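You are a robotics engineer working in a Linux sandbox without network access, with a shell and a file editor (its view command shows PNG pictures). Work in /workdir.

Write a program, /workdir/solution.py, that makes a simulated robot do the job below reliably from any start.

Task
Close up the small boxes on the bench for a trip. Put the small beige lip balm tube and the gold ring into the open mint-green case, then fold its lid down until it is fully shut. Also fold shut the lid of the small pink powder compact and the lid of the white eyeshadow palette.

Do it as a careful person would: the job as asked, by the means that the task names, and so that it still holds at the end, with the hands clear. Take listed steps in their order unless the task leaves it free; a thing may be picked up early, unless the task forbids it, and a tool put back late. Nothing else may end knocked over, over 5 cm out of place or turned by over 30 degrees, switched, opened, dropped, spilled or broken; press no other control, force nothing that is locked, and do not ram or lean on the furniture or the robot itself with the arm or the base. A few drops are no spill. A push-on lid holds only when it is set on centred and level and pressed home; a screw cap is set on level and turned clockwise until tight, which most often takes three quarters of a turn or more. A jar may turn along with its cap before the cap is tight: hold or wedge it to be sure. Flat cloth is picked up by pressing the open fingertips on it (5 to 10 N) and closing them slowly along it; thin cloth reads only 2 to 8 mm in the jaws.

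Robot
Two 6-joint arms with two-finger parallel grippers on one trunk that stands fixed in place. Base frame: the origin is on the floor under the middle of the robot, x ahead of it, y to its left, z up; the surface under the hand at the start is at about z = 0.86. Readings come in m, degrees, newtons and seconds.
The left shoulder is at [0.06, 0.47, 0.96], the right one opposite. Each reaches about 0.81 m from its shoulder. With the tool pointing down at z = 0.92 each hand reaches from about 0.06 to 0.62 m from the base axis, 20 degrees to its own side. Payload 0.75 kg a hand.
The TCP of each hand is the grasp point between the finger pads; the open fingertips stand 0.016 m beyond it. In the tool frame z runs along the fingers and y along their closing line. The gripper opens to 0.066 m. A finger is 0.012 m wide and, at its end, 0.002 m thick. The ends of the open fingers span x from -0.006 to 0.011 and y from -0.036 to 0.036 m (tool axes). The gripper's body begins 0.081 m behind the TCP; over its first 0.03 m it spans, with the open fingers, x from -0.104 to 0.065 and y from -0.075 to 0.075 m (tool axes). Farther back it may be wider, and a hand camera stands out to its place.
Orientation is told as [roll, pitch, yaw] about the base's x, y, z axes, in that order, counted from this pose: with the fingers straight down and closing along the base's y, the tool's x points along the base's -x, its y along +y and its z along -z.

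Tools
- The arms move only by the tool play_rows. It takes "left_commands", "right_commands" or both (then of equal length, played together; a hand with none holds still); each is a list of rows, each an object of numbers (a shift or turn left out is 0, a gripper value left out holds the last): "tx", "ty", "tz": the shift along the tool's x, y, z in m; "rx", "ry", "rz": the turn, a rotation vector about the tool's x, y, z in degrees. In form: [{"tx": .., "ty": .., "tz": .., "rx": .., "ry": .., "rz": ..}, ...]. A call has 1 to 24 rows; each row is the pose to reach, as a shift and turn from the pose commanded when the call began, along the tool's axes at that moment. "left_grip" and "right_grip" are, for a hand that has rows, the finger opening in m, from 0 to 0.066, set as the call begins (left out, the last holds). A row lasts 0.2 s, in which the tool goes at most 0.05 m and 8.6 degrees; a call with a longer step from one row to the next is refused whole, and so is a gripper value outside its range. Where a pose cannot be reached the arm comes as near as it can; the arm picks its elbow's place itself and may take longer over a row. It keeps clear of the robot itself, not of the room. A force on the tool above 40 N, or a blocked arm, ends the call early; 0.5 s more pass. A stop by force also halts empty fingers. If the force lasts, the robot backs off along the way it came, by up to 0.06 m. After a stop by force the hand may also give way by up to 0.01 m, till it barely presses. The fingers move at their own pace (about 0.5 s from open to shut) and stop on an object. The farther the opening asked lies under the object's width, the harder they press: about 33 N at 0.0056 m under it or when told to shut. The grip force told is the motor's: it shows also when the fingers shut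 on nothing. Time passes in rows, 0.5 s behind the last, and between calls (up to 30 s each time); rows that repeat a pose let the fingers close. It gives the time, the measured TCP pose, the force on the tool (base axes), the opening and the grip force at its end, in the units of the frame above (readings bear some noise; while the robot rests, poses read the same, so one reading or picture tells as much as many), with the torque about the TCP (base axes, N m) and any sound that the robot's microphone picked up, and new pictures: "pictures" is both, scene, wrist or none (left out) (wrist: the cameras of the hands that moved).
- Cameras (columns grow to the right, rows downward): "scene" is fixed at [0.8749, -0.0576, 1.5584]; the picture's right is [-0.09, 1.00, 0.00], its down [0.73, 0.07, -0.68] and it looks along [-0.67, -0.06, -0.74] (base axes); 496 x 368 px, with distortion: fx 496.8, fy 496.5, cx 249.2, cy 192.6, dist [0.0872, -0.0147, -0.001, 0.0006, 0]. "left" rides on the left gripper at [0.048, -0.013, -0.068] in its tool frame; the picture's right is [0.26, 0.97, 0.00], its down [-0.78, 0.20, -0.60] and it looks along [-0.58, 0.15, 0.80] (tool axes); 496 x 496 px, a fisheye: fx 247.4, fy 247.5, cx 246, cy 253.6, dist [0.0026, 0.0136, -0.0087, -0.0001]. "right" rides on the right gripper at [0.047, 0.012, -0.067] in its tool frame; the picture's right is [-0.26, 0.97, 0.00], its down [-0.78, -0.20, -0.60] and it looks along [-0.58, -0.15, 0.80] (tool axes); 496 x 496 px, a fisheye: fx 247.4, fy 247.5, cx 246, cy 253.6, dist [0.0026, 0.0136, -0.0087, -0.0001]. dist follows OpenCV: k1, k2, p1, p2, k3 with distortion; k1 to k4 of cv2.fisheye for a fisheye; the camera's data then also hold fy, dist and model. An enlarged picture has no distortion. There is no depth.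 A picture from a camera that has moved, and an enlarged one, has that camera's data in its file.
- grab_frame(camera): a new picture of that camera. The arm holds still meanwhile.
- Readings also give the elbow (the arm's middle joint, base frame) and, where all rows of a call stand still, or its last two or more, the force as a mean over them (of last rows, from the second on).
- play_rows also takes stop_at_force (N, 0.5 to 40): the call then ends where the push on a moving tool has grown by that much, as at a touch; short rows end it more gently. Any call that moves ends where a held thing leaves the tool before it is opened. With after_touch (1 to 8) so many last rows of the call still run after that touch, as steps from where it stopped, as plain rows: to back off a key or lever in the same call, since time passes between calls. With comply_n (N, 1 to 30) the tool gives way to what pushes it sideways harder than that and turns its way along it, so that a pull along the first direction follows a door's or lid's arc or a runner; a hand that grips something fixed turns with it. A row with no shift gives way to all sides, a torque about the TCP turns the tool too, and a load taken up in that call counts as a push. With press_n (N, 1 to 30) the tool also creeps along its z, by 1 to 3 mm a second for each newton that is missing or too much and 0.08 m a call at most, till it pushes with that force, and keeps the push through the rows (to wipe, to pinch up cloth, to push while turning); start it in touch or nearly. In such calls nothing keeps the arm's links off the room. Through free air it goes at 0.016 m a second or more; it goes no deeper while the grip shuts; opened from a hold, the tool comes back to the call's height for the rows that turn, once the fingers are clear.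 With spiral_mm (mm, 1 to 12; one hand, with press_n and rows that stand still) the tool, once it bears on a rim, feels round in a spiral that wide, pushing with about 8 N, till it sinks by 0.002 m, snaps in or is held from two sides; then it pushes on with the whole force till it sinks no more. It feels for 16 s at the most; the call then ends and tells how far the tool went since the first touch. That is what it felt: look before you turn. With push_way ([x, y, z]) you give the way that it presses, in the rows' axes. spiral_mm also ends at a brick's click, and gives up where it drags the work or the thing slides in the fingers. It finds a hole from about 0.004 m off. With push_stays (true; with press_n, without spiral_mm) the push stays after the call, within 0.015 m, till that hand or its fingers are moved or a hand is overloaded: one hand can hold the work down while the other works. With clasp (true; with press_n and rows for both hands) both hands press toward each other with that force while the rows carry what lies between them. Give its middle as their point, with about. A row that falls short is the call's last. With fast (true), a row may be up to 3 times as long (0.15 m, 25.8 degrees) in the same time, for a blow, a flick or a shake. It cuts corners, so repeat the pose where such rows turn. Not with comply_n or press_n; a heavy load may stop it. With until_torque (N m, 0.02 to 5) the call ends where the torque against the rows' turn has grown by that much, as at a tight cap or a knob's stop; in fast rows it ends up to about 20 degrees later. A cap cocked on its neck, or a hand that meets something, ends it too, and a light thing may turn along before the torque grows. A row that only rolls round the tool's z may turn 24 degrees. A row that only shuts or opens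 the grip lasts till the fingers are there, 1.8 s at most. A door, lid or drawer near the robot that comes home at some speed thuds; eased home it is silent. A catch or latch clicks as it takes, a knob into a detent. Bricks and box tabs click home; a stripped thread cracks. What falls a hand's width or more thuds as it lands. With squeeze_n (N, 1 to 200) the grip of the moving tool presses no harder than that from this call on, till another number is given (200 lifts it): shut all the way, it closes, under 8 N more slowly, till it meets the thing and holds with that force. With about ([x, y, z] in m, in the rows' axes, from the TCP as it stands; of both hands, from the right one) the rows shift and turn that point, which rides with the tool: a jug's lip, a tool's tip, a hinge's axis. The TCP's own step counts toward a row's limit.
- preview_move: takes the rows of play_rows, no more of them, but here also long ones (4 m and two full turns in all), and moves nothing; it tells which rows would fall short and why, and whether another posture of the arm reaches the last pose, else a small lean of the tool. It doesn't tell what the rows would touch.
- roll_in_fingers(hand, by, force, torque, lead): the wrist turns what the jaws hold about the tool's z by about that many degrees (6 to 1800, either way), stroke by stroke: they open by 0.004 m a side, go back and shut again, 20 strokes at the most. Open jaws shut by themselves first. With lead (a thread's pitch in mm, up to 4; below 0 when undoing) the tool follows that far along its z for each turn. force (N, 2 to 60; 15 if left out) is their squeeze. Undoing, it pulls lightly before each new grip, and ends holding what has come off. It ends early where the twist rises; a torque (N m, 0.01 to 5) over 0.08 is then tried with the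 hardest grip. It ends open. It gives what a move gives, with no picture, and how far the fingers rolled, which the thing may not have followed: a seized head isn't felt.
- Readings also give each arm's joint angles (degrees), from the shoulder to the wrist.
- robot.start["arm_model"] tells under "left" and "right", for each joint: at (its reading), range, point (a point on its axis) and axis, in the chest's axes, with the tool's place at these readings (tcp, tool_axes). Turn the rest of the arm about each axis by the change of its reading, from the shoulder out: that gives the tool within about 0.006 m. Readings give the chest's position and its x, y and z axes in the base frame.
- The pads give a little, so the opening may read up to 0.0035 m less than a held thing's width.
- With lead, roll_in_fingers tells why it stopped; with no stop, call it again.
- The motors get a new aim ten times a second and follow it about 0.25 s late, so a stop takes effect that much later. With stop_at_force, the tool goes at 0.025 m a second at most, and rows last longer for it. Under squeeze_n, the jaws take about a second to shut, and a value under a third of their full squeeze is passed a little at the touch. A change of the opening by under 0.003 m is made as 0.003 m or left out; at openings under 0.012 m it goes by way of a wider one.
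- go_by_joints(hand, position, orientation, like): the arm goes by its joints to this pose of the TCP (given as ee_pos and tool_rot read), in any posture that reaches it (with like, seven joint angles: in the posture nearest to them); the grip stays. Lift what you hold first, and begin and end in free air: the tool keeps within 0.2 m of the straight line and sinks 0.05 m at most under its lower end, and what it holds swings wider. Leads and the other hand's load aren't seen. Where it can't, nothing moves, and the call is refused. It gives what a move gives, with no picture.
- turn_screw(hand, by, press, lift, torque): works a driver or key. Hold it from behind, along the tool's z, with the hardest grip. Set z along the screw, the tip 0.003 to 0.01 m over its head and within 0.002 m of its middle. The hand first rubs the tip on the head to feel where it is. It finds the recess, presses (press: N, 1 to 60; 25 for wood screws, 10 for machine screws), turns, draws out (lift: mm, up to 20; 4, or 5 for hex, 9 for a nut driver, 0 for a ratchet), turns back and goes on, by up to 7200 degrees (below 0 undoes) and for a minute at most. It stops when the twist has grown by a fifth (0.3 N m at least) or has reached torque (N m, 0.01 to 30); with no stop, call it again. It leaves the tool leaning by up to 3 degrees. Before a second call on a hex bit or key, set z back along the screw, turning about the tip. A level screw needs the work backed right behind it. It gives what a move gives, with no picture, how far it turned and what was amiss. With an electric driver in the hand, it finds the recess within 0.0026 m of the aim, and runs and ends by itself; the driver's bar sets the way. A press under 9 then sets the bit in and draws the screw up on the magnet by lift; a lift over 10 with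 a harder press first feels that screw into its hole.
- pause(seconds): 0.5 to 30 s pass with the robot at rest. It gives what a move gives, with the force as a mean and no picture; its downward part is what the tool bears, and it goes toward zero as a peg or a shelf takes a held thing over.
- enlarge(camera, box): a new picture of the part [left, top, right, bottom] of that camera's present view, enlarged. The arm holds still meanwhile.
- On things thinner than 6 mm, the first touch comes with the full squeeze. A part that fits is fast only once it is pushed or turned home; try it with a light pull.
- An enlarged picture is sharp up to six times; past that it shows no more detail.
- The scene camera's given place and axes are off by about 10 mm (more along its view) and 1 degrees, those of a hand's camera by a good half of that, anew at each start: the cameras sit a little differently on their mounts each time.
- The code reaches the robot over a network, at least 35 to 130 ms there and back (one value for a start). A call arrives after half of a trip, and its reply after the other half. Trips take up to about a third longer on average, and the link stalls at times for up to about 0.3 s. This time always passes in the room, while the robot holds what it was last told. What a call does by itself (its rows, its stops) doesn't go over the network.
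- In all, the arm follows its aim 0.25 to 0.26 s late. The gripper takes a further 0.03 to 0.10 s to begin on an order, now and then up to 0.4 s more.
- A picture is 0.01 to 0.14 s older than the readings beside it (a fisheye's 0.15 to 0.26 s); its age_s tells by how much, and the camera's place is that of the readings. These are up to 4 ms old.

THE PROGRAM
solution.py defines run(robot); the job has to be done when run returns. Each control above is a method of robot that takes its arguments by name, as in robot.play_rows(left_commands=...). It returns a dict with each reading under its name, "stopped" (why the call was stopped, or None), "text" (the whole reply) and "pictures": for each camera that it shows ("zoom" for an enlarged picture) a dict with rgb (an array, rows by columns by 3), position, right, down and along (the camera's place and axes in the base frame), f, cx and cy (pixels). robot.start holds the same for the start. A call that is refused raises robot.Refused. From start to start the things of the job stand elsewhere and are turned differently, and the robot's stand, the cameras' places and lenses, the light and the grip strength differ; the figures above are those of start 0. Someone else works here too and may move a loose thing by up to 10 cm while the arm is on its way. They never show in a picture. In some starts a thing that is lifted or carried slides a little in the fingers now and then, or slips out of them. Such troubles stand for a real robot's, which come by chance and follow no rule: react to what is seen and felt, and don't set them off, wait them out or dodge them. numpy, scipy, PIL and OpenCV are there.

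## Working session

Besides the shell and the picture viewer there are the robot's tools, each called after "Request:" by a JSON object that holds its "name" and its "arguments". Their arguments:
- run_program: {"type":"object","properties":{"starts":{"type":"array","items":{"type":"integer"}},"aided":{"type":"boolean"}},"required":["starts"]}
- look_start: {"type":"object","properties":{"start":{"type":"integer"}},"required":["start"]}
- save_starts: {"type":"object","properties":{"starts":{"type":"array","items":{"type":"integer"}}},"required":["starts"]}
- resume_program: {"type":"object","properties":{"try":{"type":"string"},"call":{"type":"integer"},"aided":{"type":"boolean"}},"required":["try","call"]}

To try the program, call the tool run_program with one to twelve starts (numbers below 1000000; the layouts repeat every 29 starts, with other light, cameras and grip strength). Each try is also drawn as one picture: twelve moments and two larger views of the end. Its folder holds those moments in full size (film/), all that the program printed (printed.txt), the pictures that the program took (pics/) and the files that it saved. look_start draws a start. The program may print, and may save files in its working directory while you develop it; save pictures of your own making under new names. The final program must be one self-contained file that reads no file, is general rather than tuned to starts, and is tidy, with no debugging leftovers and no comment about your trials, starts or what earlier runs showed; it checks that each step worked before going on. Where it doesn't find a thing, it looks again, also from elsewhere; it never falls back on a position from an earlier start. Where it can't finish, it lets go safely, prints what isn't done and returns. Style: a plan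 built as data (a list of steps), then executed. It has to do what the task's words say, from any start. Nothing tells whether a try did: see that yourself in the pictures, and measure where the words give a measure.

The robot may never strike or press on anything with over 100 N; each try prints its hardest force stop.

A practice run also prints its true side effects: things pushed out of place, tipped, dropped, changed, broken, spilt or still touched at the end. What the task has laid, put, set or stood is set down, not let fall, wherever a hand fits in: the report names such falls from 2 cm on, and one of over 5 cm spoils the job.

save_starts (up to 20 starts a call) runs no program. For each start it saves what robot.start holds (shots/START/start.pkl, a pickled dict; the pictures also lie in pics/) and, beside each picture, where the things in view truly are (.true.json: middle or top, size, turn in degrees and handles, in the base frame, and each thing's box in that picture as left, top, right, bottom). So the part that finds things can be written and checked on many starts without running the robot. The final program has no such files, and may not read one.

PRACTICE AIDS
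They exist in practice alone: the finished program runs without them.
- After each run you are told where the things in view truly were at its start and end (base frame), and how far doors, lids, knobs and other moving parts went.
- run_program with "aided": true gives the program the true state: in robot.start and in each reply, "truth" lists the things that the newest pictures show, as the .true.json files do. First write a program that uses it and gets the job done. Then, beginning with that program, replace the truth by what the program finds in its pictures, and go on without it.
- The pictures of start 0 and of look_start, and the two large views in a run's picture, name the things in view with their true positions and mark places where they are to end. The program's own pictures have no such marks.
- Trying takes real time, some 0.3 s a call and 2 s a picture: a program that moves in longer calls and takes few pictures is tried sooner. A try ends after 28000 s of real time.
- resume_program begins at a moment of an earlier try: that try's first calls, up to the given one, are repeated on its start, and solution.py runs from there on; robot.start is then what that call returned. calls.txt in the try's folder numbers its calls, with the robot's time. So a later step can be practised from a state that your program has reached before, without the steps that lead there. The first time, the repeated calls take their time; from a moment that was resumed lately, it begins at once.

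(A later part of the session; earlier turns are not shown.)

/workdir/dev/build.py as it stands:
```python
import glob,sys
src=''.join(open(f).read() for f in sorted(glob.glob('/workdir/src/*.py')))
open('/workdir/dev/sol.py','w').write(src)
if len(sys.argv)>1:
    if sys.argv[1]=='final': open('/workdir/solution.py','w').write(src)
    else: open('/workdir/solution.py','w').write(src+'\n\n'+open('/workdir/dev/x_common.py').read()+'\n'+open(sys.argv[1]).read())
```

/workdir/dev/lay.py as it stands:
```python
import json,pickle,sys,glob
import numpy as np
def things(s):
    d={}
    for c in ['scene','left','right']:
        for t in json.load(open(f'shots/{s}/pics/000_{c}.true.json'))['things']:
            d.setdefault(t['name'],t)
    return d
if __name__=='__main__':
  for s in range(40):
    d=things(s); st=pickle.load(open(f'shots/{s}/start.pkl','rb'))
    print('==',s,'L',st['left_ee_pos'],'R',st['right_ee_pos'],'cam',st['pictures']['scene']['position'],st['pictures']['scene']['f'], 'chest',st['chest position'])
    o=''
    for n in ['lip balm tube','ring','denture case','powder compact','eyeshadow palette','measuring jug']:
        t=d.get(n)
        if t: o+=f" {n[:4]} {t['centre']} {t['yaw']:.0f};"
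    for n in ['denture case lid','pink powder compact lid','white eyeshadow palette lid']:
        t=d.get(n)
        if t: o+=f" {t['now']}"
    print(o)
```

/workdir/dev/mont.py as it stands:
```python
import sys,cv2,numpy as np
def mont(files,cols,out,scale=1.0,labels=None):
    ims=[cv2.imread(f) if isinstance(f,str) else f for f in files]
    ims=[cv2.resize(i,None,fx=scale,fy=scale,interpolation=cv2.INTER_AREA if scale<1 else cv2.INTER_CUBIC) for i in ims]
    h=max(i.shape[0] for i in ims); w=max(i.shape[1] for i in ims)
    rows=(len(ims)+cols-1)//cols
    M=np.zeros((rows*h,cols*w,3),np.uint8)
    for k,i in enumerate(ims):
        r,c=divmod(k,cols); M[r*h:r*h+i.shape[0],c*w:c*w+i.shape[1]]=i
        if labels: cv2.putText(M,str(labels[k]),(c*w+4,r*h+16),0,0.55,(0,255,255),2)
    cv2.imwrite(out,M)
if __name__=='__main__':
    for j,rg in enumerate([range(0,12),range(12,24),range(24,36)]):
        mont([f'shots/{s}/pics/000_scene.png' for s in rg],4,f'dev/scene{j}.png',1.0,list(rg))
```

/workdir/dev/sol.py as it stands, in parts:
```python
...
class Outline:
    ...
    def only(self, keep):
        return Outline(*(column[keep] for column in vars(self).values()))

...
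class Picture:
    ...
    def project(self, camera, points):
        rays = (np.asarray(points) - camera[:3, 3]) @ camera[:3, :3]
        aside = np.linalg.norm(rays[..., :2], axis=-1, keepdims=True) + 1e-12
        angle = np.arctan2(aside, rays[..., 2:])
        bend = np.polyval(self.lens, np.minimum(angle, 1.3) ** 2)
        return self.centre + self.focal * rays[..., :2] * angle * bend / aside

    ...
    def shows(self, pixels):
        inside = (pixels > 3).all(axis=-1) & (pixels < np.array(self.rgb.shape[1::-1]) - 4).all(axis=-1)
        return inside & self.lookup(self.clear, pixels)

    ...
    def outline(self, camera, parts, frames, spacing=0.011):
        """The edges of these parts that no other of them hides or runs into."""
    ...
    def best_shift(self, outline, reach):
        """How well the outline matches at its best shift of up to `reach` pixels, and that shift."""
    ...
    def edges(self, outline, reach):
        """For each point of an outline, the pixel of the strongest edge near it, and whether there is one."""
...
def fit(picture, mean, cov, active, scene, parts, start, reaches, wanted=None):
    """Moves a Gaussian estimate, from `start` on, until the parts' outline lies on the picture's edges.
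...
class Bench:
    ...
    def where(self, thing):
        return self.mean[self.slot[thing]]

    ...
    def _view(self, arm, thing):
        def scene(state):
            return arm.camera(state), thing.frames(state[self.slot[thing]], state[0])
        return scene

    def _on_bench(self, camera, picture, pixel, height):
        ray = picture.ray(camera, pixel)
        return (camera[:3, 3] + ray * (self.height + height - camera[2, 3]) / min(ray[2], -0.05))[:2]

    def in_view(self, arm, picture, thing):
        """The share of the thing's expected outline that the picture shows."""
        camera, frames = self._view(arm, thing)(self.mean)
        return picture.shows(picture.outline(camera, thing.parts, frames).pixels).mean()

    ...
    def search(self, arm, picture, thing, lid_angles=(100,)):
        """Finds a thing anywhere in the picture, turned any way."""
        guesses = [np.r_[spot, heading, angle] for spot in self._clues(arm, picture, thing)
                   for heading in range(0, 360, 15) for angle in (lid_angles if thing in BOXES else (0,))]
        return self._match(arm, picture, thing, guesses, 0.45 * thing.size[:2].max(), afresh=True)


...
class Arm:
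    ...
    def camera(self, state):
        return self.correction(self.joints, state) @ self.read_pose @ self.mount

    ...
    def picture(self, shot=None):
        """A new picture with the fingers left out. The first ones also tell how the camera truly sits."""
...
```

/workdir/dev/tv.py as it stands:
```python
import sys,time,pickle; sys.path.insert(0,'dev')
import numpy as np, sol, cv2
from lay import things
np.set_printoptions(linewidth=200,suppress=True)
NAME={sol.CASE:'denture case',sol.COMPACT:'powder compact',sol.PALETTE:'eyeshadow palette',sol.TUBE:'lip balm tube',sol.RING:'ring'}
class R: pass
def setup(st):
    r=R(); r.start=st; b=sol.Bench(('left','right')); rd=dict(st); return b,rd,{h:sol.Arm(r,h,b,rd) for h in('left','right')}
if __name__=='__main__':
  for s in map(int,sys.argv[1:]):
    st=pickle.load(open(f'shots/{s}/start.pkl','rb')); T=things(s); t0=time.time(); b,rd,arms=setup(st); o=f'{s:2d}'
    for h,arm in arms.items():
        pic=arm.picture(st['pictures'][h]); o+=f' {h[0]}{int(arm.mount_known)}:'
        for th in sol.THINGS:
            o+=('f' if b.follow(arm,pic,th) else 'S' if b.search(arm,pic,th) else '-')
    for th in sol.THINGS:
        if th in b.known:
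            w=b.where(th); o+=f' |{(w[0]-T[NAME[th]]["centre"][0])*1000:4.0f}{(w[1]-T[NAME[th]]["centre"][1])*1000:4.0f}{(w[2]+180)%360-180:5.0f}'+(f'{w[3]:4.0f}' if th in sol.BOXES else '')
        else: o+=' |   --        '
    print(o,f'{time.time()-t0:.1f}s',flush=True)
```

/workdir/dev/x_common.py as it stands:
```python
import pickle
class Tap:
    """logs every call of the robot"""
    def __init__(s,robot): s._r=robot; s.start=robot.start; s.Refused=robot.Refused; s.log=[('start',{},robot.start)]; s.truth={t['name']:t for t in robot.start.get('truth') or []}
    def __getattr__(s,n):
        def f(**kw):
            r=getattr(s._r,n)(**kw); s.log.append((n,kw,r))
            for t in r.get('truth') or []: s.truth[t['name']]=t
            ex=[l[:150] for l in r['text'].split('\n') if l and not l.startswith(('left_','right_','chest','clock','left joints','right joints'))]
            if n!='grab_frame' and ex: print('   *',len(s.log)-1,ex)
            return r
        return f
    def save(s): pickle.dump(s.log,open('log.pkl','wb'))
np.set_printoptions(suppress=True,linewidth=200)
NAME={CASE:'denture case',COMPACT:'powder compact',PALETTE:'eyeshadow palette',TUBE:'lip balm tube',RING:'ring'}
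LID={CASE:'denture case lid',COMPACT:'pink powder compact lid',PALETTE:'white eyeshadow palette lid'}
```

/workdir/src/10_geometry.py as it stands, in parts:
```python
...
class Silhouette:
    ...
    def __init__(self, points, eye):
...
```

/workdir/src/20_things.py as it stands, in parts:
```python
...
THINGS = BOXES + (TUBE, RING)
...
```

Request:
{"name": "run_program", "arguments": {"starts": [0,3,5,7,11,16,18,22], "aided": true}}

```text
start 0: the program ran to its end; ended at 50 s after 45 calls; force stops 0; side effects: none; picture: runs/007_start0/film.png
truly, at the start (base frame, m): lip balm tube middle [0.4, -0.182, 0.87], turned -90.0 degrees; denture case middle [0.5, -0.1, 0.88], turned -90.0 degrees; ring middle [0.408, -0.02, 0.863], turned -90.0 degrees; denture case lid middle [0.548, -0.1, 0.938], turned to 100.0 degrees (shut 0.0, open 105.0); pink powder compact lid middle [0.539, -0.3, 0.901], turned to 100.0 degrees (shut 0.0, open 115.0); white eyeshadow palette lid middle [0.544, 0.1, 0.905], turned to 100.0 degrees (shut 0.0, open 115.0); powder compact middle [0.5, -0.3, 0.865], turned -90.0 degrees; eyeshadow palette middle [0.5, 0.1, 0.865], turned -90.0 degrees; gel brush middle [0.625, -0.345, 0.865], turned -86.0 degrees; measuring jug middle [0.668, -0.171, 0.925], turned -120.0 degrees; straightening brush middle [0.649, 0.075, 0.877], turned -84.0 degrees
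truly, at the end (base frame, m): lip balm tube middle [0.4, -0.182, 0.87], turned -90.0 degrees; denture case middle [0.5, -0.1, 0.88], turned -90.0 degrees; ring middle [0.408, -0.02, 0.863], turned -90.0 degrees; denture case lid middle [0.548, -0.1, 0.938], turned to 100.0 degrees (shut 0.0, open 105.0); pink powder compact lid middle [0.539, -0.3, 0.901], turned to 100.0 degrees (shut 0.0, open 115.0); white eyeshadow palette lid middle [0.544, 0.1, 0.905], turned to 100.0 degrees (shut 0.0, open 115.0); eyeshadow palette middle [0.5, 0.1, 0.865], turned -90.0 degrees; straightening brush middle [0.649, 0.075, 0.877], turned -84.0 degrees; straightening brush switch middle [0.644, 0.13, 0.89], slid to 0.0 (shut 0.0, open 0.012); powder compact middle [0.5, -0.3, 0.865], turned -90.0 degrees; measuring jug middle [0.668, -0.171, 0.925], turned -120.0 degrees; heated roller middle [0.75, 0.17, 0.891], turned -90.0 degrees; heated roller middle [0.77, 0.12, 0.891], turned -90.0 degrees; gel brush middle [0.625, -0.345, 0.865], turned -86.0 degrees; nail tip stand middle [0.65, -0.52, 0.873], turned -90.0 degrees
truly, parts that move: denture case lid turns from 0 (shut) to 105 (open) degrees: 100 at the start, 100 to 100 on the way, 100 at the end; pink powder compact lid turns from 0 (shut) to 115 (open) degrees: 100 at the start, 100 to 100 on the way, 100 at the end; white eyeshadow palette lid turns from 0 (shut) to 115 (open) degrees: 100 at the start, 100 to 100 on the way, 100 at the end; curling wand switch slides from 0 (shut) to 12 (open) mm: -0 at the start, -0 to -0 on the way, -0 at the end; straightening brush switch slides from 0 (shut) to 12 (open) mm: 0 at the start, 0 to 0 on the way, 0 at the end; buffing bit turns from 0 (shut) to 360 (open) degrees: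 0 at the start, 0 to 0 on the way, 0 at the end; ultrasonic start button slides from 0 (shut) to 3 (open) mm: -0 at the start, -0 to -0 on the way, -0 at the end

start 3: the program ran to its end; ended at 44 s after 45 calls; force stops 0; side effects: none; picture: runs/007_start3/film.png
truly, at the start (base frame, m): lip balm tube middle [0.3, -0.082, 0.87], turned -90.0 degrees; denture case middle [0.4, 0.0, 0.88], turned -90.0 degrees; ring middle [0.308, 0.08, 0.863], turned -90.0 degrees; denture case lid middle [0.448, 0.0, 0.938], turned to 100.0 degrees (shut 0.0, open 105.0); pink powder compact lid middle [0.439, -0.2, 0.901], turned to 100.0 degrees (shut 0.0, open 115.0); white eyeshadow palette lid middle [0.444, 0.2, 0.905], turned to 100.0 degrees (shut 0.0, open 115.0); powder compact middle [0.4, -0.2, 0.865], turned -90.0 degrees; eyeshadow palette middle [0.4, 0.2, 0.865], turned -90.0 degrees; measuring jug middle [0.568, -0.07, 0.925], turned -120.0 degrees; straightening brush middle [0.549, 0.175, 0.877], turned -84.0 degrees; straightening brush switch middle [0.544, 0.23, 0.89], slid to 0.0 (shut 0.0, open 0.012); gel brush middle [0.525, -0.245, 0.865], turned -86.0 degrees; honey wax tin middle [0.621, -0.244, 0.89], turned -110.0 degrees; pendant middle [0.655, 0.11, 0.864], turned 82.0 degrees
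truly, at the end (base frame, m): lip balm tube middle [0.3, -0.082, 0.87], turned -90.0 degrees; denture case middle [0.4, 0.0, 0.88], turned -90.0 degrees; ring middle [0.308, 0.08, 0.863], turned -90.0 degrees; denture case lid middle [0.448, 0.0, 0.938], turned to 100.0 degrees (shut 0.0, open 105.0); pink powder compact lid middle [0.439, -0.2, 0.901], turned to 100.0 degrees (shut 0.0, open 115.0); white eyeshadow palette lid middle [0.444, 0.2, 0.905], turned to 100.0 degrees (shut 0.0, open 115.0); eyeshadow palette middle [0.4, 0.2, 0.865], turned -90.0 degrees; straightening brush middle [0.549, 0.175, 0.877], turned -84.0 degrees; straightening brush switch middle [0.544, 0.23, 0.89], slid to 0.0 (shut 0.0, open 0.012); measuring jug middle [0.568, -0.07, 0.925], turned -120.0 degrees; powder compact middle [0.4, -0.2, 0.865], turned -90.0 degrees; nail tip stand middle [0.55, -0.42, 0.873], turned -90.0 degrees; buffing bit middle [0.553, -0.505, 0.871], turned to 0.0 degrees (shut 0.0, open 360.0); nail buffer middle [0.539, -0.585, 0.872], turned 80.0 degrees; gel brush middle [0.525, -0.245, 0.865], turned -86.0 degrees; heated roller middle [0.67, 0.22, 0.891], turned -90.0 degrees
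truly, parts that move: denture case lid turns from 0 (shut) to 105 (open) degrees: 100 at the start, 100 to 100 on the way, 100 at the end; pink powder compact lid turns from 0 (shut) to 115 (open) degrees: 100 at the start, 100 to 100 on the way, 100 at the end; white eyeshadow palette lid turns from 0 (shut) to 115 (open) degrees: 100 at the start, 100 to 100 on the way, 100 at the end; straightening brush switch slides from 0 (shut) to 12 (open) mm: 0 at the start, 0 to 0 on the way, 0 at the end; buffing bit turns from 0 (shut) to 360 (open) degrees: 0 at the start, 0 to 0 on the way, 0 at the end; nail buffer switch slides from 0 (shut) to 12 (open) mm: 0 at the start, 0 to 0 on the way, 0 at the end; ultrasonic start button slides from 0 (shut) to 3 (open) mm: -0 at the start, -0 to -0 on the way, -0 at the end; curling wand switch slides from 0 (shut) to 12 (open) mm: -0 at the start, -0 to -0 on the way, -0 at the end

start 5: the program ran to its end; ended at 48 s after 45 calls; force stops 0; side effects: none; picture: runs/007_start5/film.png
truly, at the start (base frame, m): lip balm tube middle [0.35, -0.132, 0.87], turned -90.0 degrees; denture case middle [0.45, -0.05, 0.88], turned -90.0 degrees; ring middle [0.358, 0.03, 0.863], turned -90.0 degrees; denture case lid middle [0.498, -0.05, 0.938], turned to 100.0 degrees (shut 0.0, open 105.0); pink powder compact lid middle [0.489, -0.25, 0.901], turned to 100.0 degrees (shut 0.0, open 115.0); white eyeshadow palette lid middle [0.494, 0.15, 0.905], turned to 100.0 degrees (shut 0.0, open 115.0); powder compact middle [0.45, -0.25, 0.865], turned -90.0 degrees; eyeshadow palette middle [0.45, 0.15, 0.865], turned -90.0 degrees; gel brush middle [0.575, -0.295, 0.865], turned -86.0 degrees; measuring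 jug middle [0.618, -0.12, 0.925], turned -120.0 degrees; straightening brush middle [0.599, 0.125, 0.877], turned -84.0 degrees; honey wax tin middle [0.671, -0.294, 0.89], turned -110.0 degrees; nail tip stand middle [0.6, -0.47, 0.873], turned -90.0 degrees
truly, at the end (base frame, m): lip balm tube middle [0.35, -0.132, 0.87], turned -90.0 degrees; denture case middle [0.45, -0.05, 0.88], turned -90.0 degrees; ring middle [0.358, 0.03, 0.863], turned -90.0 degrees; denture case lid middle [0.498, -0.05, 0.938], turned to 100.0 degrees (shut 0.0, open 105.0); pink powder compact lid middle [0.489, -0.25, 0.901], turned to 100.0 degrees (shut 0.0, open 115.0); white eyeshadow palette lid middle [0.494, 0.15, 0.905], turned to 100.0 degrees (shut 0.0, open 115.0); eyeshadow palette middle [0.45, 0.15, 0.865], turned -90.0 degrees; straightening brush middle [0.599, 0.125, 0.877], turned -84.0 degrees; measuring jug middle [0.618, -0.12, 0.925], turned -120.0 degrees; powder compact middle [0.45, -0.25, 0.865], turned -90.0 degrees; pendant middle [0.705, 0.06, 0.864], turned 82.0 degrees; nail tip stand middle [0.6, -0.47, 0.873], turned -90.0 degrees; gel brush middle [0.575, -0.295, 0.865], turned -86.0 degrees; heated roller middle [0.72, 0.17, 0.891], turned -90.0 degrees; heated roller middle [0.7, 0.22, 0.891], turned -90.0 degrees; buffing bit middle [0.603, -0.555, 0.871], turned to 0.0 degrees (shut 0.0, open 360.0)
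truly, parts that move: denture case lid turns from 0 (shut) to 105 (open) degrees: 100 at the start, 100 to 100 on the way, 100 at the end; pink powder compact lid turns from 0 (shut) to 115 (open) degrees: 100 at the start, 100 to 100 on the way, 100 at the end; white eyeshadow palette lid turns from 0 (shut) to 115 (open) degrees: 100 at the start, 100 to 100 on the way, 100 at the end; straightening brush switch slides from 0 (shut) to 12 (open) mm: 0 at the start, 0 to 0 on the way, 0 at the end; wax warmer dial turns from 0 (shut) to 140 (open) degrees: 0 at the start, 0 to 0 on the way, 0 at the end; buffing bit turns from 0 (shut) to 360 (open) degrees: 0 at the start, 0 to 0 on the way, 0 at the end; ultrasonic start button slides from 0 (shut) to 3 (open) mm: -0 at the start, -0 to -0 on the way, -0 at the end; curling wand switch slides from 0 (shut) to 12 (open) mm: -0 at the start, -0 to -0 on the way, -0 at the end

start 7: the program ran to its end; ended at 49 s after 45 calls; force stops 0; side effects: none; picture: runs/007_start7/film.png
truly, at the start (base frame, m): lip balm tube middle [0.35, -0.082, 0.87], turned -90.0 degrees; denture case middle [0.45, 0.0, 0.88], turned -90.0 degrees; ring middle [0.358, 0.08, 0.863], turned -90.0 degrees; denture case lid middle [0.498, 0.0, 0.938], turned to 100.0 degrees (shut 0.0, open 105.0); pink powder compact lid middle [0.489, -0.2, 0.901], turned to 100.0 degrees (shut 0.0, open 115.0); white eyeshadow palette lid middle [0.494, 0.2, 0.905], turned to 100.0 degrees (shut 0.0, open 115.0); eyeshadow palette middle [0.45, 0.2, 0.865], turned -90.0 degrees; powder compact middle [0.45, -0.2, 0.865], turned -90.0 degrees; straightening brush switch middle [0.594, 0.23, 0.89], slid to 0.0 (shut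 0.0, open 0.012); straightening brush middle [0.6, 0.175, 0.877], turned -84.0 degrees; measuring jug middle [0.618, -0.071, 0.925], turned -120.0 degrees; gel brush middle [0.575, -0.245, 0.865], turned -86.0 degrees
truly, at the end (base frame, m): lip balm tube middle [0.35, -0.082, 0.87], turned -90.0 degrees; denture case middle [0.45, 0.0, 0.88], turned -90.0 degrees; ring middle [0.358, 0.08, 0.863], turned -90.0 degrees; denture case lid middle [0.498, 0.0, 0.938], turned to 100.0 degrees (shut 0.0, open 105.0); pink powder compact lid middle [0.489, -0.2, 0.901], turned to 100.0 degrees (shut 0.0, open 115.0); white eyeshadow palette lid middle [0.494, 0.2, 0.905], turned to 100.0 degrees (shut 0.0, open 115.0); eyeshadow palette middle [0.45, 0.2, 0.865], turned -90.0 degrees; straightening brush middle [0.6, 0.175, 0.877], turned -84.0 degrees; straightening brush switch middle [0.594, 0.23, 0.89], slid to 0.0 (shut 0.0, open 0.012); measuring jug middle [0.618, -0.071, 0.925], turned -120.0 degrees; powder compact middle [0.45, -0.2, 0.865], turned -90.0 degrees; pendant middle [0.705, 0.11, 0.864], turned 82.0 degrees; nail tip stand middle [0.6, -0.42, 0.873], turned -90.0 degrees; buffing bit middle [0.603, -0.505, 0.871], turned to 0.0 degrees (shut 0.0, open 360.0); gel brush middle [0.575, -0.245, 0.865], turned -86.0 degrees; nail buffer middle [0.589, -0.585, 0.872], turned 80.0 degrees
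truly, parts that move: denture case lid turns from 0 (shut) to 105 (open) degrees: 100 at the start, 100 to 100 on the way, 100 at the end; pink powder compact lid turns from 0 (shut) to 115 (open) degrees: 100 at the start, 100 to 100 on the way, 100 at the end; white eyeshadow palette lid turns from 0 (shut) to 115 (open) degrees: 100 at the start, 100 to 100 on the way, 100 at the end; straightening brush switch slides from 0 (shut) to 12 (open) mm: 0 at the start, 0 to 0 on the way, 0 at the end; buffing bit turns from 0 (shut) to 360 (open) degrees: 0 at the start, 0 to 0 on the way, 0 at the end; curling wand switch slides from 0 (shut) to 12 (open) mm: -0 at the start, -0 to -0 on the way, -0 at the end; ultrasonic cleaner lid turns from 0 (shut) to 100 (open) degrees: -0 at the start, -0 to -0 on the way, -0 at the end; ultrasonic start button slides from 0 (shut) to 3 (open) mm: -0 at the start, -0 to -0 on the way, -0 at the end

start 11: the program ran to its end; ended at 46 s after 45 calls; force stops 0; side effects: none; picture: runs/007_start11/film.png
truly, at the start (base frame, m): lip balm tube middle [0.35, -0.032, 0.87], turned -90.0 degrees; denture case middle [0.45, 0.05, 0.88], turned -90.0 degrees; ring middle [0.358, 0.13, 0.863], turned -90.0 degrees; denture case lid middle [0.498, 0.05, 0.938], turned to 100.0 degrees (shut 0.0, open 105.0); pink powder compact lid middle [0.489, -0.15, 0.901], turned to 100.0 degrees (shut 0.0, open 115.0); white eyeshadow palette lid middle [0.494, 0.25, 0.905], turned to 100.0 degrees (shut 0.0, open 115.0); eyeshadow palette middle [0.45, 0.25, 0.865], turned -90.0 degrees; powder compact middle [0.45, -0.15, 0.865], turned -90.0 degrees; straightening brush middle [0.6, 0.225, 0.877], turned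 -84.0 degrees; gel brush middle [0.575, -0.195, 0.865], turned -86.0 degrees; measuring jug middle [0.618, -0.021, 0.925], turned -120.0 degrees; heated roller middle [0.7, 0.32, 0.891], turned -90.0 degrees; heated roller middle [0.72, 0.27, 0.891], turned -90.0 degrees; pendant middle [0.705, 0.16, 0.864], turned 82.0 degrees
truly, at the end (base frame, m): lip balm tube middle [0.35, -0.032, 0.87], turned -90.0 degrees; denture case middle [0.45, 0.05, 0.88], turned -90.0 degrees; ring middle [0.358, 0.13, 0.863], turned -90.0 degrees; denture case lid middle [0.498, 0.05, 0.938], turned to 100.0 degrees (shut 0.0, open 105.0); pink powder compact lid middle [0.489, -0.15, 0.901], turned to 100.0 degrees (shut 0.0, open 115.0); white eyeshadow palette lid middle [0.494, 0.25, 0.905], turned to 100.0 degrees (shut 0.0, open 115.0); eyeshadow palette middle [0.45, 0.25, 0.865], turned -90.0 degrees; straightening brush middle [0.6, 0.225, 0.877], turned -84.0 degrees; measuring jug middle [0.618, -0.021, 0.925], turned -120.0 degrees; powder compact middle [0.45, -0.15, 0.865], turned -90.0 degrees; buffing bit middle [0.603, -0.455, 0.871], turned to 0.0 degrees (shut 0.0, open 360.0); nail tip stand middle [0.6, -0.37, 0.873], turned -90.0 degrees; nail buffer middle [0.589, -0.535, 0.872], turned 80.0 degrees; heated roller middle [0.7, 0.32, 0.891], turned -90.0 degrees; gel brush middle [0.575, -0.195, 0.865], turned -86.0 degrees
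truly, parts that move: denture case lid turns from 0 (shut) to 105 (open) degrees: 100 at the start, 100 to 100 on the way, 100 at the end; pink powder compact lid turns from 0 (shut) to 115 (open) degrees: 100 at the start, 100 to 100 on the way, 100 at the end; white eyeshadow palette lid turns from 0 (shut) to 115 (open) degrees: 100 at the start, 100 to 100 on the way, 100 at the end; straightening brush switch slides from 0 (shut) to 12 (open) mm: 0 at the start, 0 to 0 on the way, 0 at the end; buffing bit turns from 0 (shut) to 360 (open) degrees: 0 at the start, 0 to 0 on the way, 0 at the end; nail buffer switch slides from 0 (shut) to 12 (open) mm: 0 at the start, 0 to 0 on the way, 0 at the end; curling wand switch slides from 0 (shut) to 12 (open) mm: -0 at the start, -0 to -0 on the way, -0 at the end; ultrasonic start button slides from 0 (shut) to 3 (open) mm: -0 at the start, -0 to -0 on the way, -0 at the end

start 16: the program ran to its end; ended at 45 s after 45 calls; force stops 0; side effects: none; picture: runs/007_start16/film.png
truly, at the start (base frame, m): lip balm tube middle [0.3, 0.018, 0.87], turned -90.0 degrees; denture case middle [0.4, 0.1, 0.88], turned -90.0 degrees; ring middle [0.308, 0.18, 0.863], turned -90.0 degrees; denture case lid middle [0.448, 0.1, 0.938], turned to 100.0 degrees (shut 0.0, open 105.0); pink powder compact lid middle [0.439, -0.1, 0.901], turned to 100.0 degrees (shut 0.0, open 115.0); white eyeshadow palette lid middle [0.444, 0.3, 0.905], turned to 100.0 degrees (shut 0.0, open 115.0); eyeshadow palette middle [0.4, 0.3, 0.865], turned -90.0 degrees; powder compact middle [0.4, -0.1, 0.865], turned -90.0 degrees; straightening brush middle [0.549, 0.275, 0.877], turned -84.0 degrees; measuring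 jug middle [0.568, 0.03, 0.925], turned -120.0 degrees; gel brush middle [0.525, -0.145, 0.865], turned -86.0 degrees; heated roller middle [0.65, 0.37, 0.891], turned -90.0 degrees; heated roller middle [0.67, 0.32, 0.891], turned -90.0 degrees; pendant middle [0.655, 0.21, 0.864], turned 82.0 degrees; honey wax tin middle [0.621, -0.144, 0.89], turned -110.0 degrees
truly, at the end (base frame, m): lip balm tube middle [0.3, 0.018, 0.87], turned -90.0 degrees; denture case middle [0.4, 0.1, 0.88], turned -90.0 degrees; ring middle [0.308, 0.18, 0.863], turned -90.0 degrees; denture case lid middle [0.448, 0.1, 0.938], turned to 100.0 degrees (shut 0.0, open 105.0); pink powder compact lid middle [0.439, -0.1, 0.901], turned to 100.0 degrees (shut 0.0, open 115.0); white eyeshadow palette lid middle [0.444, 0.3, 0.905], turned to 100.0 degrees (shut 0.0, open 115.0); eyeshadow palette middle [0.4, 0.3, 0.865], turned -90.0 degrees; straightening brush middle [0.549, 0.275, 0.877], turned -84.0 degrees; straightening brush switch middle [0.544, 0.33, 0.89], slid to 0.0 (shut 0.0, open 0.012); measuring jug middle [0.568, 0.03, 0.925], turned -120.0 degrees; powder compact middle [0.4, -0.1, 0.865], turned -90.0 degrees; nail buffer middle [0.539, -0.485, 0.872], turned 80.0 degrees; buffing bit middle [0.553, -0.405, 0.871], turned to 0.0 degrees (shut 0.0, open 360.0); nail tip stand middle [0.55, -0.32, 0.873], turned -90.0 degrees; pendant middle [0.655, 0.21, 0.864], turned 82.0 degrees; nail polish cap middle [0.63, -0.51, 0.919], turned -74.0 degrees
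truly, parts that move: denture case lid turns from 0 (shut) to 105 (open) degrees: 100 at the start, 100 to 100 on the way, 100 at the end; pink powder compact lid turns from 0 (shut) to 115 (open) degrees: 100 at the start, 100 to 100 on the way, 100 at the end; white eyeshadow palette lid turns from 0 (shut) to 115 (open) degrees: 100 at the start, 100 to 100 on the way, 100 at the end; buffing bit turns from 0 (shut) to 360 (open) degrees: 0 at the start, 0 to 0 on the way, 0 at the end; nail buffer switch slides from 0 (shut) to 12 (open) mm: 0 at the start, 0 to 0 on the way, 0 at the end; ultrasonic start button slides from 0 (shut) to 3 (open) mm: -0 at the start, -0 to -0 on the way, -0 at the end; straightening brush switch slides from 0 (shut) to 12 (open) mm: 0 at the start, 0 to 0 on the way, 0 at the end; curling wand switch slides from 0 (shut) to 12 (open) mm: -0 at the start, -0 to -0 on the way, -0 at the end

start 18: the program ran to its end; ended at 46 s after 45 calls; force stops 0; side effects: none; picture: runs/007_start18/film.png
truly, at the start (base frame, m): lip balm tube middle [0.25, -0.032, 0.87], turned -90.0 degrees; denture case middle [0.35, 0.05, 0.88], turned -90.0 degrees; ring middle [0.258, 0.13, 0.863], turned -90.0 degrees; denture case lid middle [0.398, 0.05, 0.938], turned to 100.0 degrees (shut 0.0, open 105.0); pink powder compact lid middle [0.389, -0.15, 0.901], turned to 100.0 degrees (shut 0.0, open 115.0); white eyeshadow palette lid middle [0.394, 0.25, 0.905], turned to 100.0 degrees (shut 0.0, open 115.0); powder compact middle [0.35, -0.15, 0.865], turned -90.0 degrees; eyeshadow palette middle [0.35, 0.25, 0.865], turned -90.0 degrees; straightening brush middle [0.5, 0.225, 0.877], turned -84.0 degrees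; straightening brush switch middle [0.494, 0.28, 0.89], slid to 0.0 (shut 0.0, open 0.012); gel brush middle [0.475, -0.195, 0.865], turned -86.0 degrees; measuring jug middle [0.518, -0.021, 0.925], turned -120.0 degrees; pendant middle [0.605, 0.16, 0.864], turned 82.0 degrees; honey wax tin middle [0.571, -0.194, 0.89], turned -110.0 degrees; heated roller middle [0.62, 0.27, 0.891], turned -90.0 degrees; heated roller middle [0.6, 0.32, 0.891], turned -90.0 degrees
truly, at the end (base frame, m): lip balm tube middle [0.25, -0.032, 0.87], turned -90.0 degrees; denture case middle [0.35, 0.05, 0.88], turned -90.0 degrees; ring middle [0.258, 0.13, 0.863], turned -90.0 degrees; denture case lid middle [0.398, 0.05, 0.938], turned to 100.0 degrees (shut 0.0, open 105.0); pink powder compact lid middle [0.389, -0.15, 0.901], turned to 100.0 degrees (shut 0.0, open 115.0); white eyeshadow palette lid middle [0.394, 0.25, 0.905], turned to 100.0 degrees (shut 0.0, open 115.0); eyeshadow palette middle [0.35, 0.25, 0.865], turned -90.0 degrees; straightening brush middle [0.5, 0.225, 0.877], turned -84.0 degrees; straightening brush switch middle [0.494, 0.28, 0.89], slid to 0.0 (shut 0.0, open 0.012); measuring jug middle [0.518, -0.021, 0.925], turned -120.0 degrees; buffing bit middle [0.503, -0.455, 0.871], turned to 0.0 degrees (shut 0.0, open 360.0); nail tip stand middle [0.5, -0.37, 0.873], turned -90.0 degrees; nail buffer middle [0.489, -0.535, 0.872], turned 80.0 degrees; powder compact middle [0.35, -0.15, 0.865], turned -90.0 degrees; pendant middle [0.605, 0.16, 0.864], turned 82.0 degrees; nail polish cap middle [0.58, -0.56, 0.919], turned -74.0 degrees
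truly, parts that move: denture case lid turns from 0 (shut) to 105 (open) degrees: 100 at the start, 100 to 100 on the way, 100 at the end; pink powder compact lid turns from 0 (shut) to 115 (open) degrees: 100 at the start, 100 to 100 on the way, 100 at the end; white eyeshadow palette lid turns from 0 (shut) to 115 (open) degrees: 100 at the start, 100 to 100 on the way, 100 at the end; straightening brush switch slides from 0 (shut) to 12 (open) mm: 0 at the start, 0 to 0 on the way, 0 at the end; curling wand switch slides from 0 (shut) to 12 (open) mm: -0 at the start, -0 to -0 on the way, -0 at the end; buffing bit turns from 0 (shut) to 360 (open) degrees: 0 at the start, 0 to 0 on the way, 0 at the end; nail buffer switch slides from 0 (shut) to 12 (open) mm: 0 at the start, 0 to 0 on the way, 0 at the end

start 22: the program ran to its end; ended at 46 s after 45 calls; force stops 0; side effects: none; picture: runs/007_start22/film.png
truly, at the start (base frame, m): lip balm tube middle [0.4, -0.132, 0.87], turned -90.0 degrees; denture case middle [0.5, -0.05, 0.88], turned -90.0 degrees; ring middle [0.408, 0.03, 0.863], turned -90.0 degrees; denture case lid middle [0.548, -0.05, 0.938], turned to 100.0 degrees (shut 0.0, open 105.0); pink powder compact lid middle [0.539, -0.25, 0.901], turned to 100.0 degrees (shut 0.0, open 115.0); white eyeshadow palette lid middle [0.544, 0.15, 0.905], turned to 100.0 degrees (shut 0.0, open 115.0); eyeshadow palette middle [0.5, 0.15, 0.865], turned -90.0 degrees; powder compact middle [0.5, -0.25, 0.865], turned -90.0 degrees; straightening brush switch middle [0.644, 0.18, 0.89], slid to 0.0 (shut 0.0, open 0.012); straightening brush middle [0.649, 0.125, 0.877], turned -84.0 degrees
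truly, at the end (base frame, m): lip balm tube middle [0.4, -0.132, 0.87], turned -90.0 degrees; denture case middle [0.5, -0.05, 0.88], turned -90.0 degrees; ring middle [0.408, 0.03, 0.863], turned -90.0 degrees; denture case lid middle [0.548, -0.05, 0.938], turned to 100.0 degrees (shut 0.0, open 105.0); pink powder compact lid middle [0.539, -0.25, 0.901], turned to 100.0 degrees (shut 0.0, open 115.0); white eyeshadow palette lid middle [0.544, 0.15, 0.905], turned to 100.0 degrees (shut 0.0, open 115.0); eyeshadow palette middle [0.5, 0.15, 0.865], turned -90.0 degrees; straightening brush middle [0.649, 0.125, 0.877], turned -84.0 degrees; straightening brush switch middle [0.644, 0.18, 0.89], slid to 0.0 (shut 0.0, open 0.012); measuring jug middle [0.668, -0.12, 0.925], turned -120.0 degrees; powder compact middle [0.5, -0.25, 0.865], turned -90.0 degrees; pendant middle [0.755, 0.06, 0.864], turned 82.0 degrees; gel brush middle [0.625, -0.295, 0.865], turned -86.0 degrees; nail tip stand middle [0.65, -0.47, 0.873], turned -90.0 degrees
truly, parts that move: denture case lid turns from 0 (shut) to 105 (open) degrees: 100 at the start, 100 to 100 on the way, 100 at the end; pink powder compact lid turns from 0 (shut) to 115 (open) degrees: 100 at the start, 100 to 100 on the way, 100 at the end; white eyeshadow palette lid turns from 0 (shut) to 115 (open) degrees: 100 at the start, 100 to 100 on the way, 100 at the end; straightening brush switch slides from 0 (shut) to 12 (open) mm: 0 at the start, 0 to 0 on the way, 0 at the end; curling wand switch slides from 0 (shut) to 12 (open) mm: -0 at the start, -0 to -0 on the way, -0 at the end; wax warmer dial turns from 0 (shut) to 140 (open) degrees: 0 at the start, 0 to 0 on the way, 0 at the end; buffing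 bit turns from 0 (shut) to 360 (open) degrees: 0 at the start, 0 to 0 on the way, 0 at the end; nail buffer switch slides from 0 (shut) to 12 (open) mm: 0 at the start, 0 to 0 on the way, 0 at the end
```

```bash
cd /workdir && cat runs/007*/printed.txt | head; python3 -c "
import sys,glob; sys.path.insert(0,'dev')
from mont import mont
f=[]
for s in (0,16):
  f+=[x for x in sorted(glob.glob(f'runs/007_start{s}/pics/*.png')) if '000_' not in x]
mont(f,5,'dev/m.png',0.7)
"
```

```text
(no output)
```

View /workdir/dev/m.png

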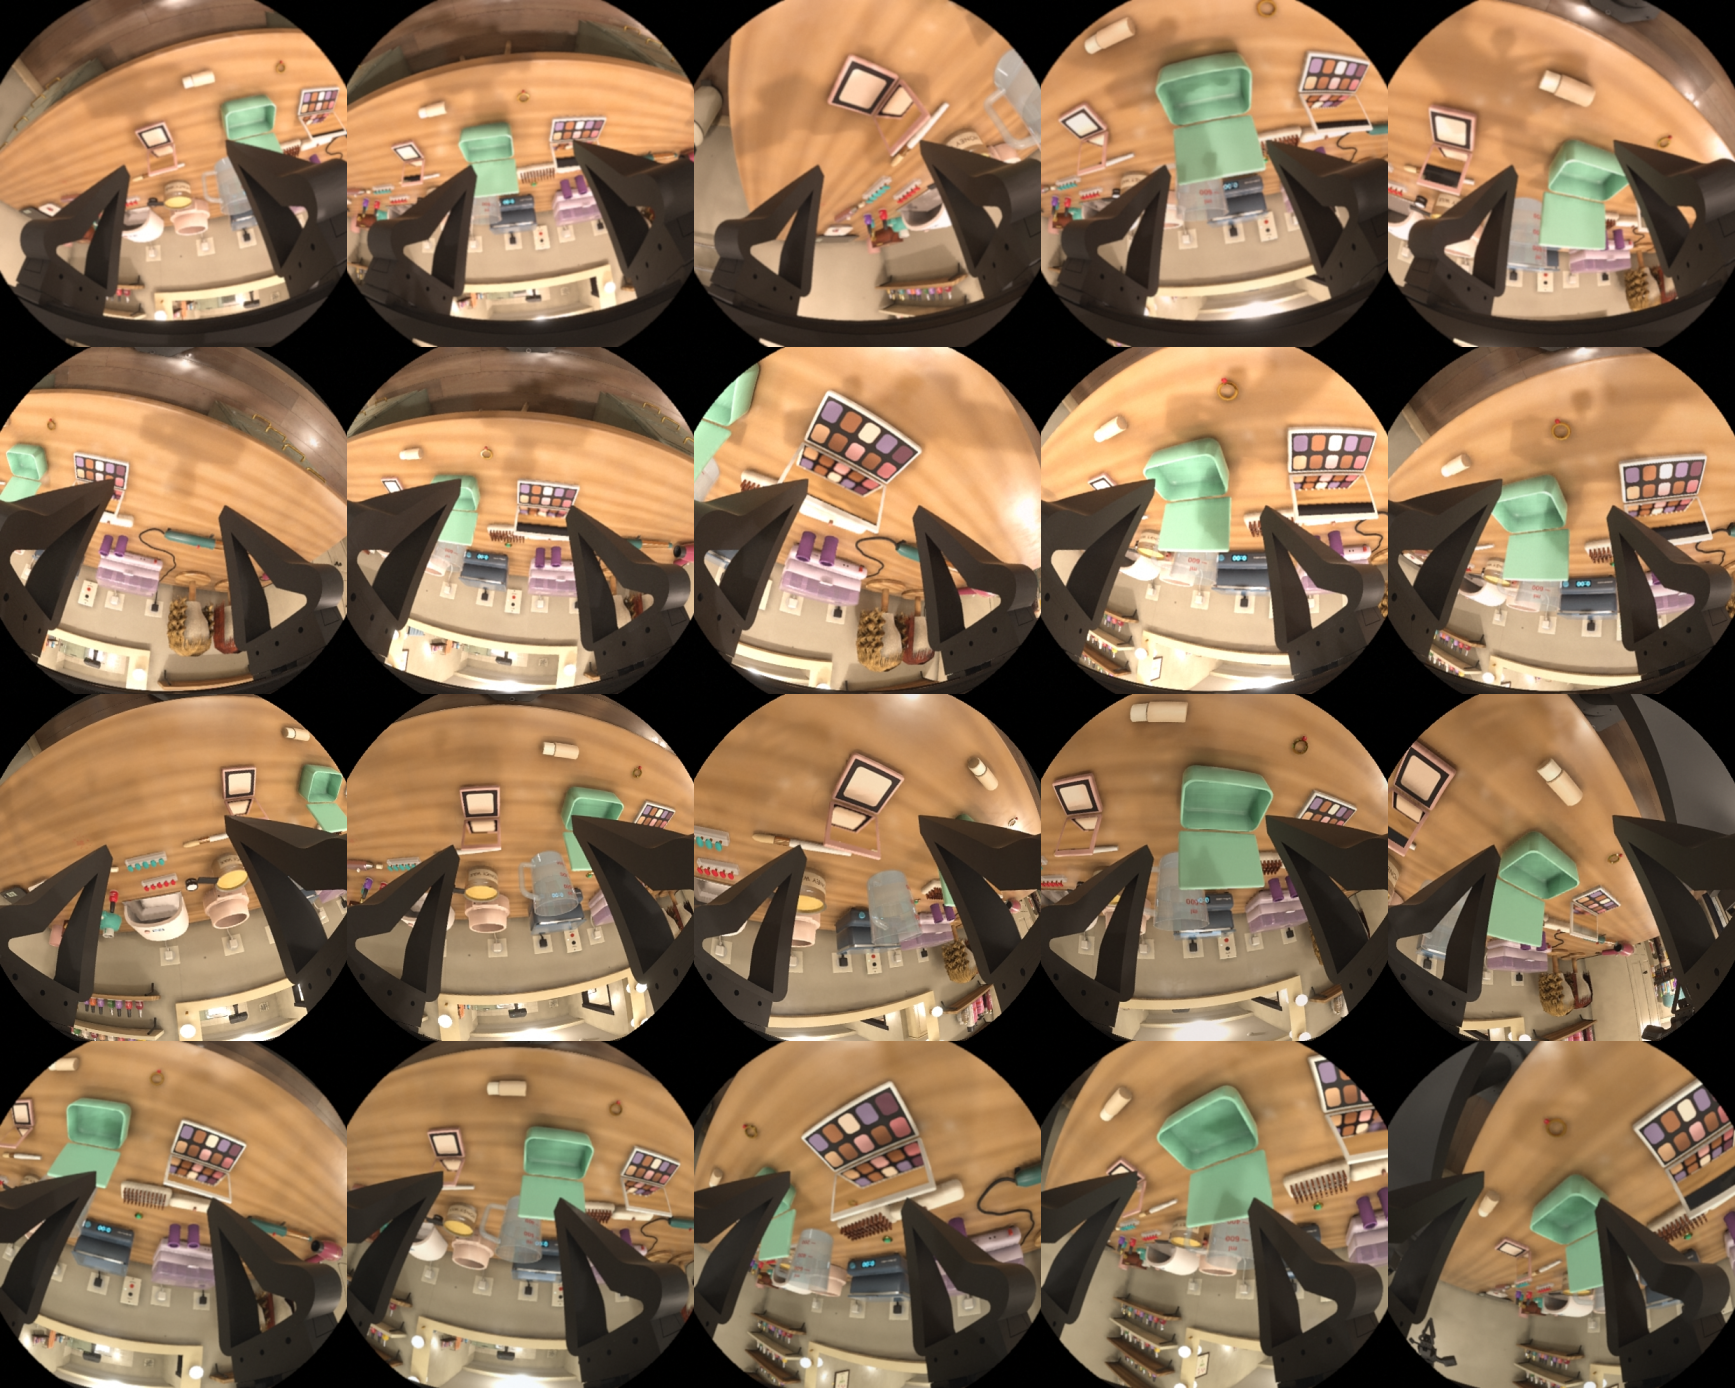

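```bash
cd /workdir && cat > dev/tr.py <<'EOF'
"""offline: fresh search of every thing in every logged picture"""
import sys,time,pickle,glob,copy; sys.path.insert(0,'dev')
import numpy as np, sol, cv2
from tv import NAME,setup
np.set_printoptions(linewidth=200,suppress=True)
HD={sol.CASE:90,sol.COMPACT:90,sol.PALETTE:90,sol.TUBE:0,sol.RING:270}
LID={sol.CASE:'denture case lid',sol.COMPACT:'pink powder compact lid',sol.PALETTE:'white eyeshadow palette lid'}
def wrap(a,p=360): return (a+p/2)%p-p/2
def frames(run):
    """yields (call no, side, shot, readings, truth)"""
    log=pickle.load(open(run+'/log.pkl','rb')); st=log[0][2]; b,rd,arms=setup(st); T={}
    for h,a in arms.items(): a.picture(st['pictures'][h])
    for k,(n,kw,r) in enumerate(log):
        for t in r.get('truth') or []: T[t['name']]=t
        if n=='grab_frame':
            if kw['camera'] in arms: yield k,b,arms[kw['camera']],r['pictures'][kw['camera']],T
        else: rd.update(r)
def true_where(T,th):
    t=T[NAME[th]]; return np.array([*t['centre'][:2],t['yaw']+HD[th],T[LID[th]]['now'] if th in LID else 0])
def reset(b): b.__init__(('left','right'))
if __name__=='__main__':
  tot={}
  for run in sys.argv[1:]:
    o=run[-10:]; t0=time.time()
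    for k,b,arm,shot,T in frames(run):
        reset(b); pic=arm.picture(shot); o+=f' {k}:'
        for th in sol.THINGS:
            w=true_where(T,th); keep=b.mean.copy(); b.mean[b.slot[th]]=w; vis=b.in_view(arm,pic,th); b.mean=keep
            m,c,kn=b.mean.copy(),b.cov.copy(),set(b.known)
            if b.search(arm,pic,th):
                e=b.where(th)-w; good=np.linalg.norm(e[:2])<0.045 and abs(wrap(e[2],180 if th is sol.TUBE else 360))<(25 if th is sol.RING else 12) and (th not in LID or abs(e[3])<10)
                ch='+' if good else 'X'
                if not good: b.mean,b.cov,b.known=m,c,kn; print('  wrong',run,k,th.name,e.round(3))
            else: ch='m' if vis>0.9 else '.'
            o+=ch; tot[th.name,ch]=tot.get((th.name,ch),0)+1
    print(o,f'{time.time()-t0:.0f}s',flush=True)
  print({th.name[:8]:''.join(f'{c}{tot.get((th.name,c),0)} ' for c in '+mX') for th in sol.THINGS})
EOF
python3 dev/build.py; export OMP_NUM_THREADS=1 OPENBLAS_NUM_THREADS=1; (python3 dev/tr.py runs/007_start{0,3,5,7} > /tmp/a.txt & python3 dev/tr.py runs/007_start{11,16,18,22} > /tmp/b.txt; wait); cat /tmp/a.txt /tmp/b.txt
```

```text
  wrong runs/007_start0 6 lip balm tube [ 0.076  0.239 91.754  0.   ]
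  wrong runs/007_start0 28 lip balm tube [ 0.078  0.24  87.757  0.   ]
007_start0 6:.+mXm 10:+m.mm 14:.+... 18:+m... 22:m+.m+ 28:...X+ 32:...mm 36:..+.. 40:m.+mm 44:m.+mm 36s
  wrong runs/007_start3 6 pink powder compact [  0.007   0.005 178.61  -35.313]
007_start3 6:.X.m. 10:++.++ 14:.+.+. 18:m+... 22:m+m+. 28:+.+.+ 32:+.++m 36:..+.m 40:m..m. 44:.m+.+ 39s
  wrong runs/007_start5 6 pink powder compact [ 0.001  0.001 -0.765 18.556]
  wrong runs/007_start5 6 lip balm tube [  0.205  -0.115 182.406   0.   ]
  wrong runs/007_start5 10 mint-green case [  0.086  -0.    171.505   5.801]
  wrong runs/007_start5 10 pink powder compact [ 0.018  0.002 87.058 -7.798]
  wrong runs/007_start5 10 white eyeshadow palette [ -0.012  -0.014 179.93   -1.775]
007_start5 6:.X.Xm 10:XXX++ 14:.m... 18:m...+ 22:m+.m. 28:+.+.+ 32:+.mmm 36:..m.+ 40:++m.+ 44:m...+ 39s
  wrong runs/007_start7 6 pink powder compact [  0.016  -0.002 177.993  -8.134]
007_start7 6:.X.+. 10:+..+m 14:.m... 18:.++++ 22:..m+. 28:..+.+ 32:+.++m 36:..+.. 40:+..m. 44:.m.++ 37s
{'mint-gre': '+11 m9 X1 ', 'pink pow': '+10 m6 X4 ', 'white ey': '+12 m6 X1 ', 'lip balm': '+11 m10 X3 ', 'gold rin': '+14 m11 X0 '}
  wrong runs/007_start11 6 pink powder compact [  0.028  -0.007 182.989   9.712]
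07_start11 6:.X.m. 10:++.++ 14:.+... 18:+...+ 22:..mm+ 28:+.+.+ 32:+.mm+ 36:..m.m 40:+++.+ 44:+.+.+ 38s
  wrong runs/007_start16 6 pink powder compact [  0.031  -0.016 179.482 -19.094]
  wrong runs/007_start16 10 pink powder compact [  0.03    0.001 177.697   1.129]
07_start16 6:.X... 10:.X.++ 14:.+.+. 18:++.++ 22:++m+. 28:+.+.+ 32:+mm++ 36:..m.+ 40:+..m. 44:.m+++ 38s
  wrong runs/007_start18 6 pink powder compact [  0.023  -0.005 182.014 -39.89 ]
07_start18 6:.X... 10:+++m+ 14:.+... 18:++.m+ 22:+..m. 28:+.+.. 32:+++mm 36:..+.. 40:+..mm 44:.m.m+ 40s
  wrong runs/007_start22 22 pink powder compact [  0.007  -0.004 178.883   8.331]
  wrong runs/007_start22 32 white eyeshadow palette [-0.    -0.003 -1.065 10.985]
07_start22 6:.+.m+ 10:+..+m 14:.+.+. 18:+...+ 22:+X.m. 28:....+ 32:..Xmm 36:..+.+ 40:+..m. 44:.m.m+ 37s
{'mint-gre': '+21 m0 X0 ', 'pink pow': '+12 m4 X5 ', 'white ey': '+10 m6 X1 ', 'lip balm': '+9 m15 X0 ', 'gold rin': '+21 m5 X0 '}
```

```bash
cd /workdir && cat > dev/tref.py <<'EOF'
"""reference fits from truth: sequentially calibrated bench with things pinned at truth; stores per picture the state"""
import sys,pickle; sys.path.insert(0,'dev')
import numpy as np, sol, cv2
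from tr import *
def ref_fit(b,arm,pic,th,T):
    slot=b.slot[th]; w=true_where(T,th); scene=b._view(arm,th); cam=arm.camera(b.mean)
    active=np.r_[0,b.slot[arm.side,'offset'],b.slot[arm.side,'play'],slot]
    loose=b.cov.copy(); loose[slot]=0; loose[:,slot]=0; loose[slot,slot]=np.array((0.03,0.03,3,1.5))**2
    mid=np.r_[w[:2],b.height+th.size[2]]
    ol=pic.outline(cam,th.parts,th.frames(w,b.height)); sc,sh=pic.best_shift(ol,30)
    st=b.mean.copy(); st[slot]=np.r_[b._on_bench(cam,pic,pic.project(cam,mid)+sh,th.size[2]),w[2:]]
    return sol.fit(pic,st,loose,active,scene,th.parts,st,(8,6,4,3,3)),scene
def draw(pic,scene,state,th,size=260,label=''):
    cam,fr=scene(state); ol=pic.outline(cam,th.parts,fr); ol=ol.only(pic.shows(ol.pixels))
    if len(ol)==0: return np.zeros((size,size,3),np.uint8)
    f,u=pic.edges(ol,3); hit=u&(np.abs(((f-ol.pixels)*ol.normals).sum(1))<1.1)
    c=(ol.pixels.min(0)+ol.pixels.max(0))/2; r=np.ptp(ol.pixels,axis=0).max()/2+10; s=size/2/r
    M=np.array([[s,0,size/2-s*c[0]],[0,s,size/2-s*c[1]]])
    im=cv2.warpAffine(np.uint8(pic.rgb[...,::-1]),M,(size,size),flags=cv2.INTER_CUBIC)
    for p,h in zip(ol.pixels,hit): cv2.circle(im,tuple(np.int32(np.rint(M@np.r_[p,1]))),1,(0,200,0) if h else (255,0,0),-1)
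    cv2.putText(im,label,(2,12),0,0.45,(0,0,0),3); cv2.putText(im,label,(2,12),0,0.45,(0,255,255),1)
    return im
if __name__=='__main__':
    from mont import mont
    th=sol.THINGS[int(sys.argv[1])]; ims=[]; shares=[]
    for run in sys.argv[3:]:
        for k,b,arm,shot,T in frames(run):
            reset(b); pic=arm.picture(shot); keep=b.mean.copy(); b.mean[b.slot[th]]=true_where(T,th); vis=b.in_view(arm,pic,th); b.mean=keep
            if vis<0.8: continue
            f,scene=ref_fit(b,arm,pic,th,T); shares.append(f.share)
            ims.append((f.share,draw(pic,scene,f.mean,th,label=f'{run[13:]} {k} {f.share:.2f} s{f.surprise:.0f} '+' '.join(f'{h}/{s}' for h,s in zip(f.hits,f.seen)))))
    ims.sort(key=lambda e:e[0]); print(np.sort(shares).round(2))
    mont([i for _,i in ims[:int(sys.argv[2])]],6,'dev/m.png')
EOF
export OMP_NUM_THREADS=1 OPENBLAS_NUM_THREADS=1; python3 dev/tref.py 1 12 runs/007_start* && cp dev/m.png dev/m1.png && python3 dev/tref.py 2 12 runs/007_start* && cp dev/m.png dev/m2.png && python3 -c "
import sys; sys.path.insert(0,'dev')
from mont import mont
mont(['dev/m1.png','dev/m2.png'],1,'dev/m.png')"
```

```text
[0.48 0.54 0.56 0.58 0.6  0.6  0.6  0.61 0.61 0.65 0.68 0.69 0.7  0.71 0.71 0.72 0.74 0.74 0.74 0.76 0.77 0.77 0.79 0.79 0.79 0.8  0.8  0.8  0.8  0.82 0.82 0.82 0.83 0.84 0.85 0.85 0.85 0.87 0.87
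 0.9  0.9  0.92 0.93 0.95 0.95 0.95]
[0.37 0.5  0.56 0.63 0.65 0.65 0.65 0.65 0.68 0.69 0.7  0.72 0.73 0.73 0.76 0.79 0.8  0.8  0.81 0.81 0.81 0.82 0.84 0.85 0.86 0.88 0.88 0.89 0.89 0.89 0.91 0.94 0.94 0.97]
```

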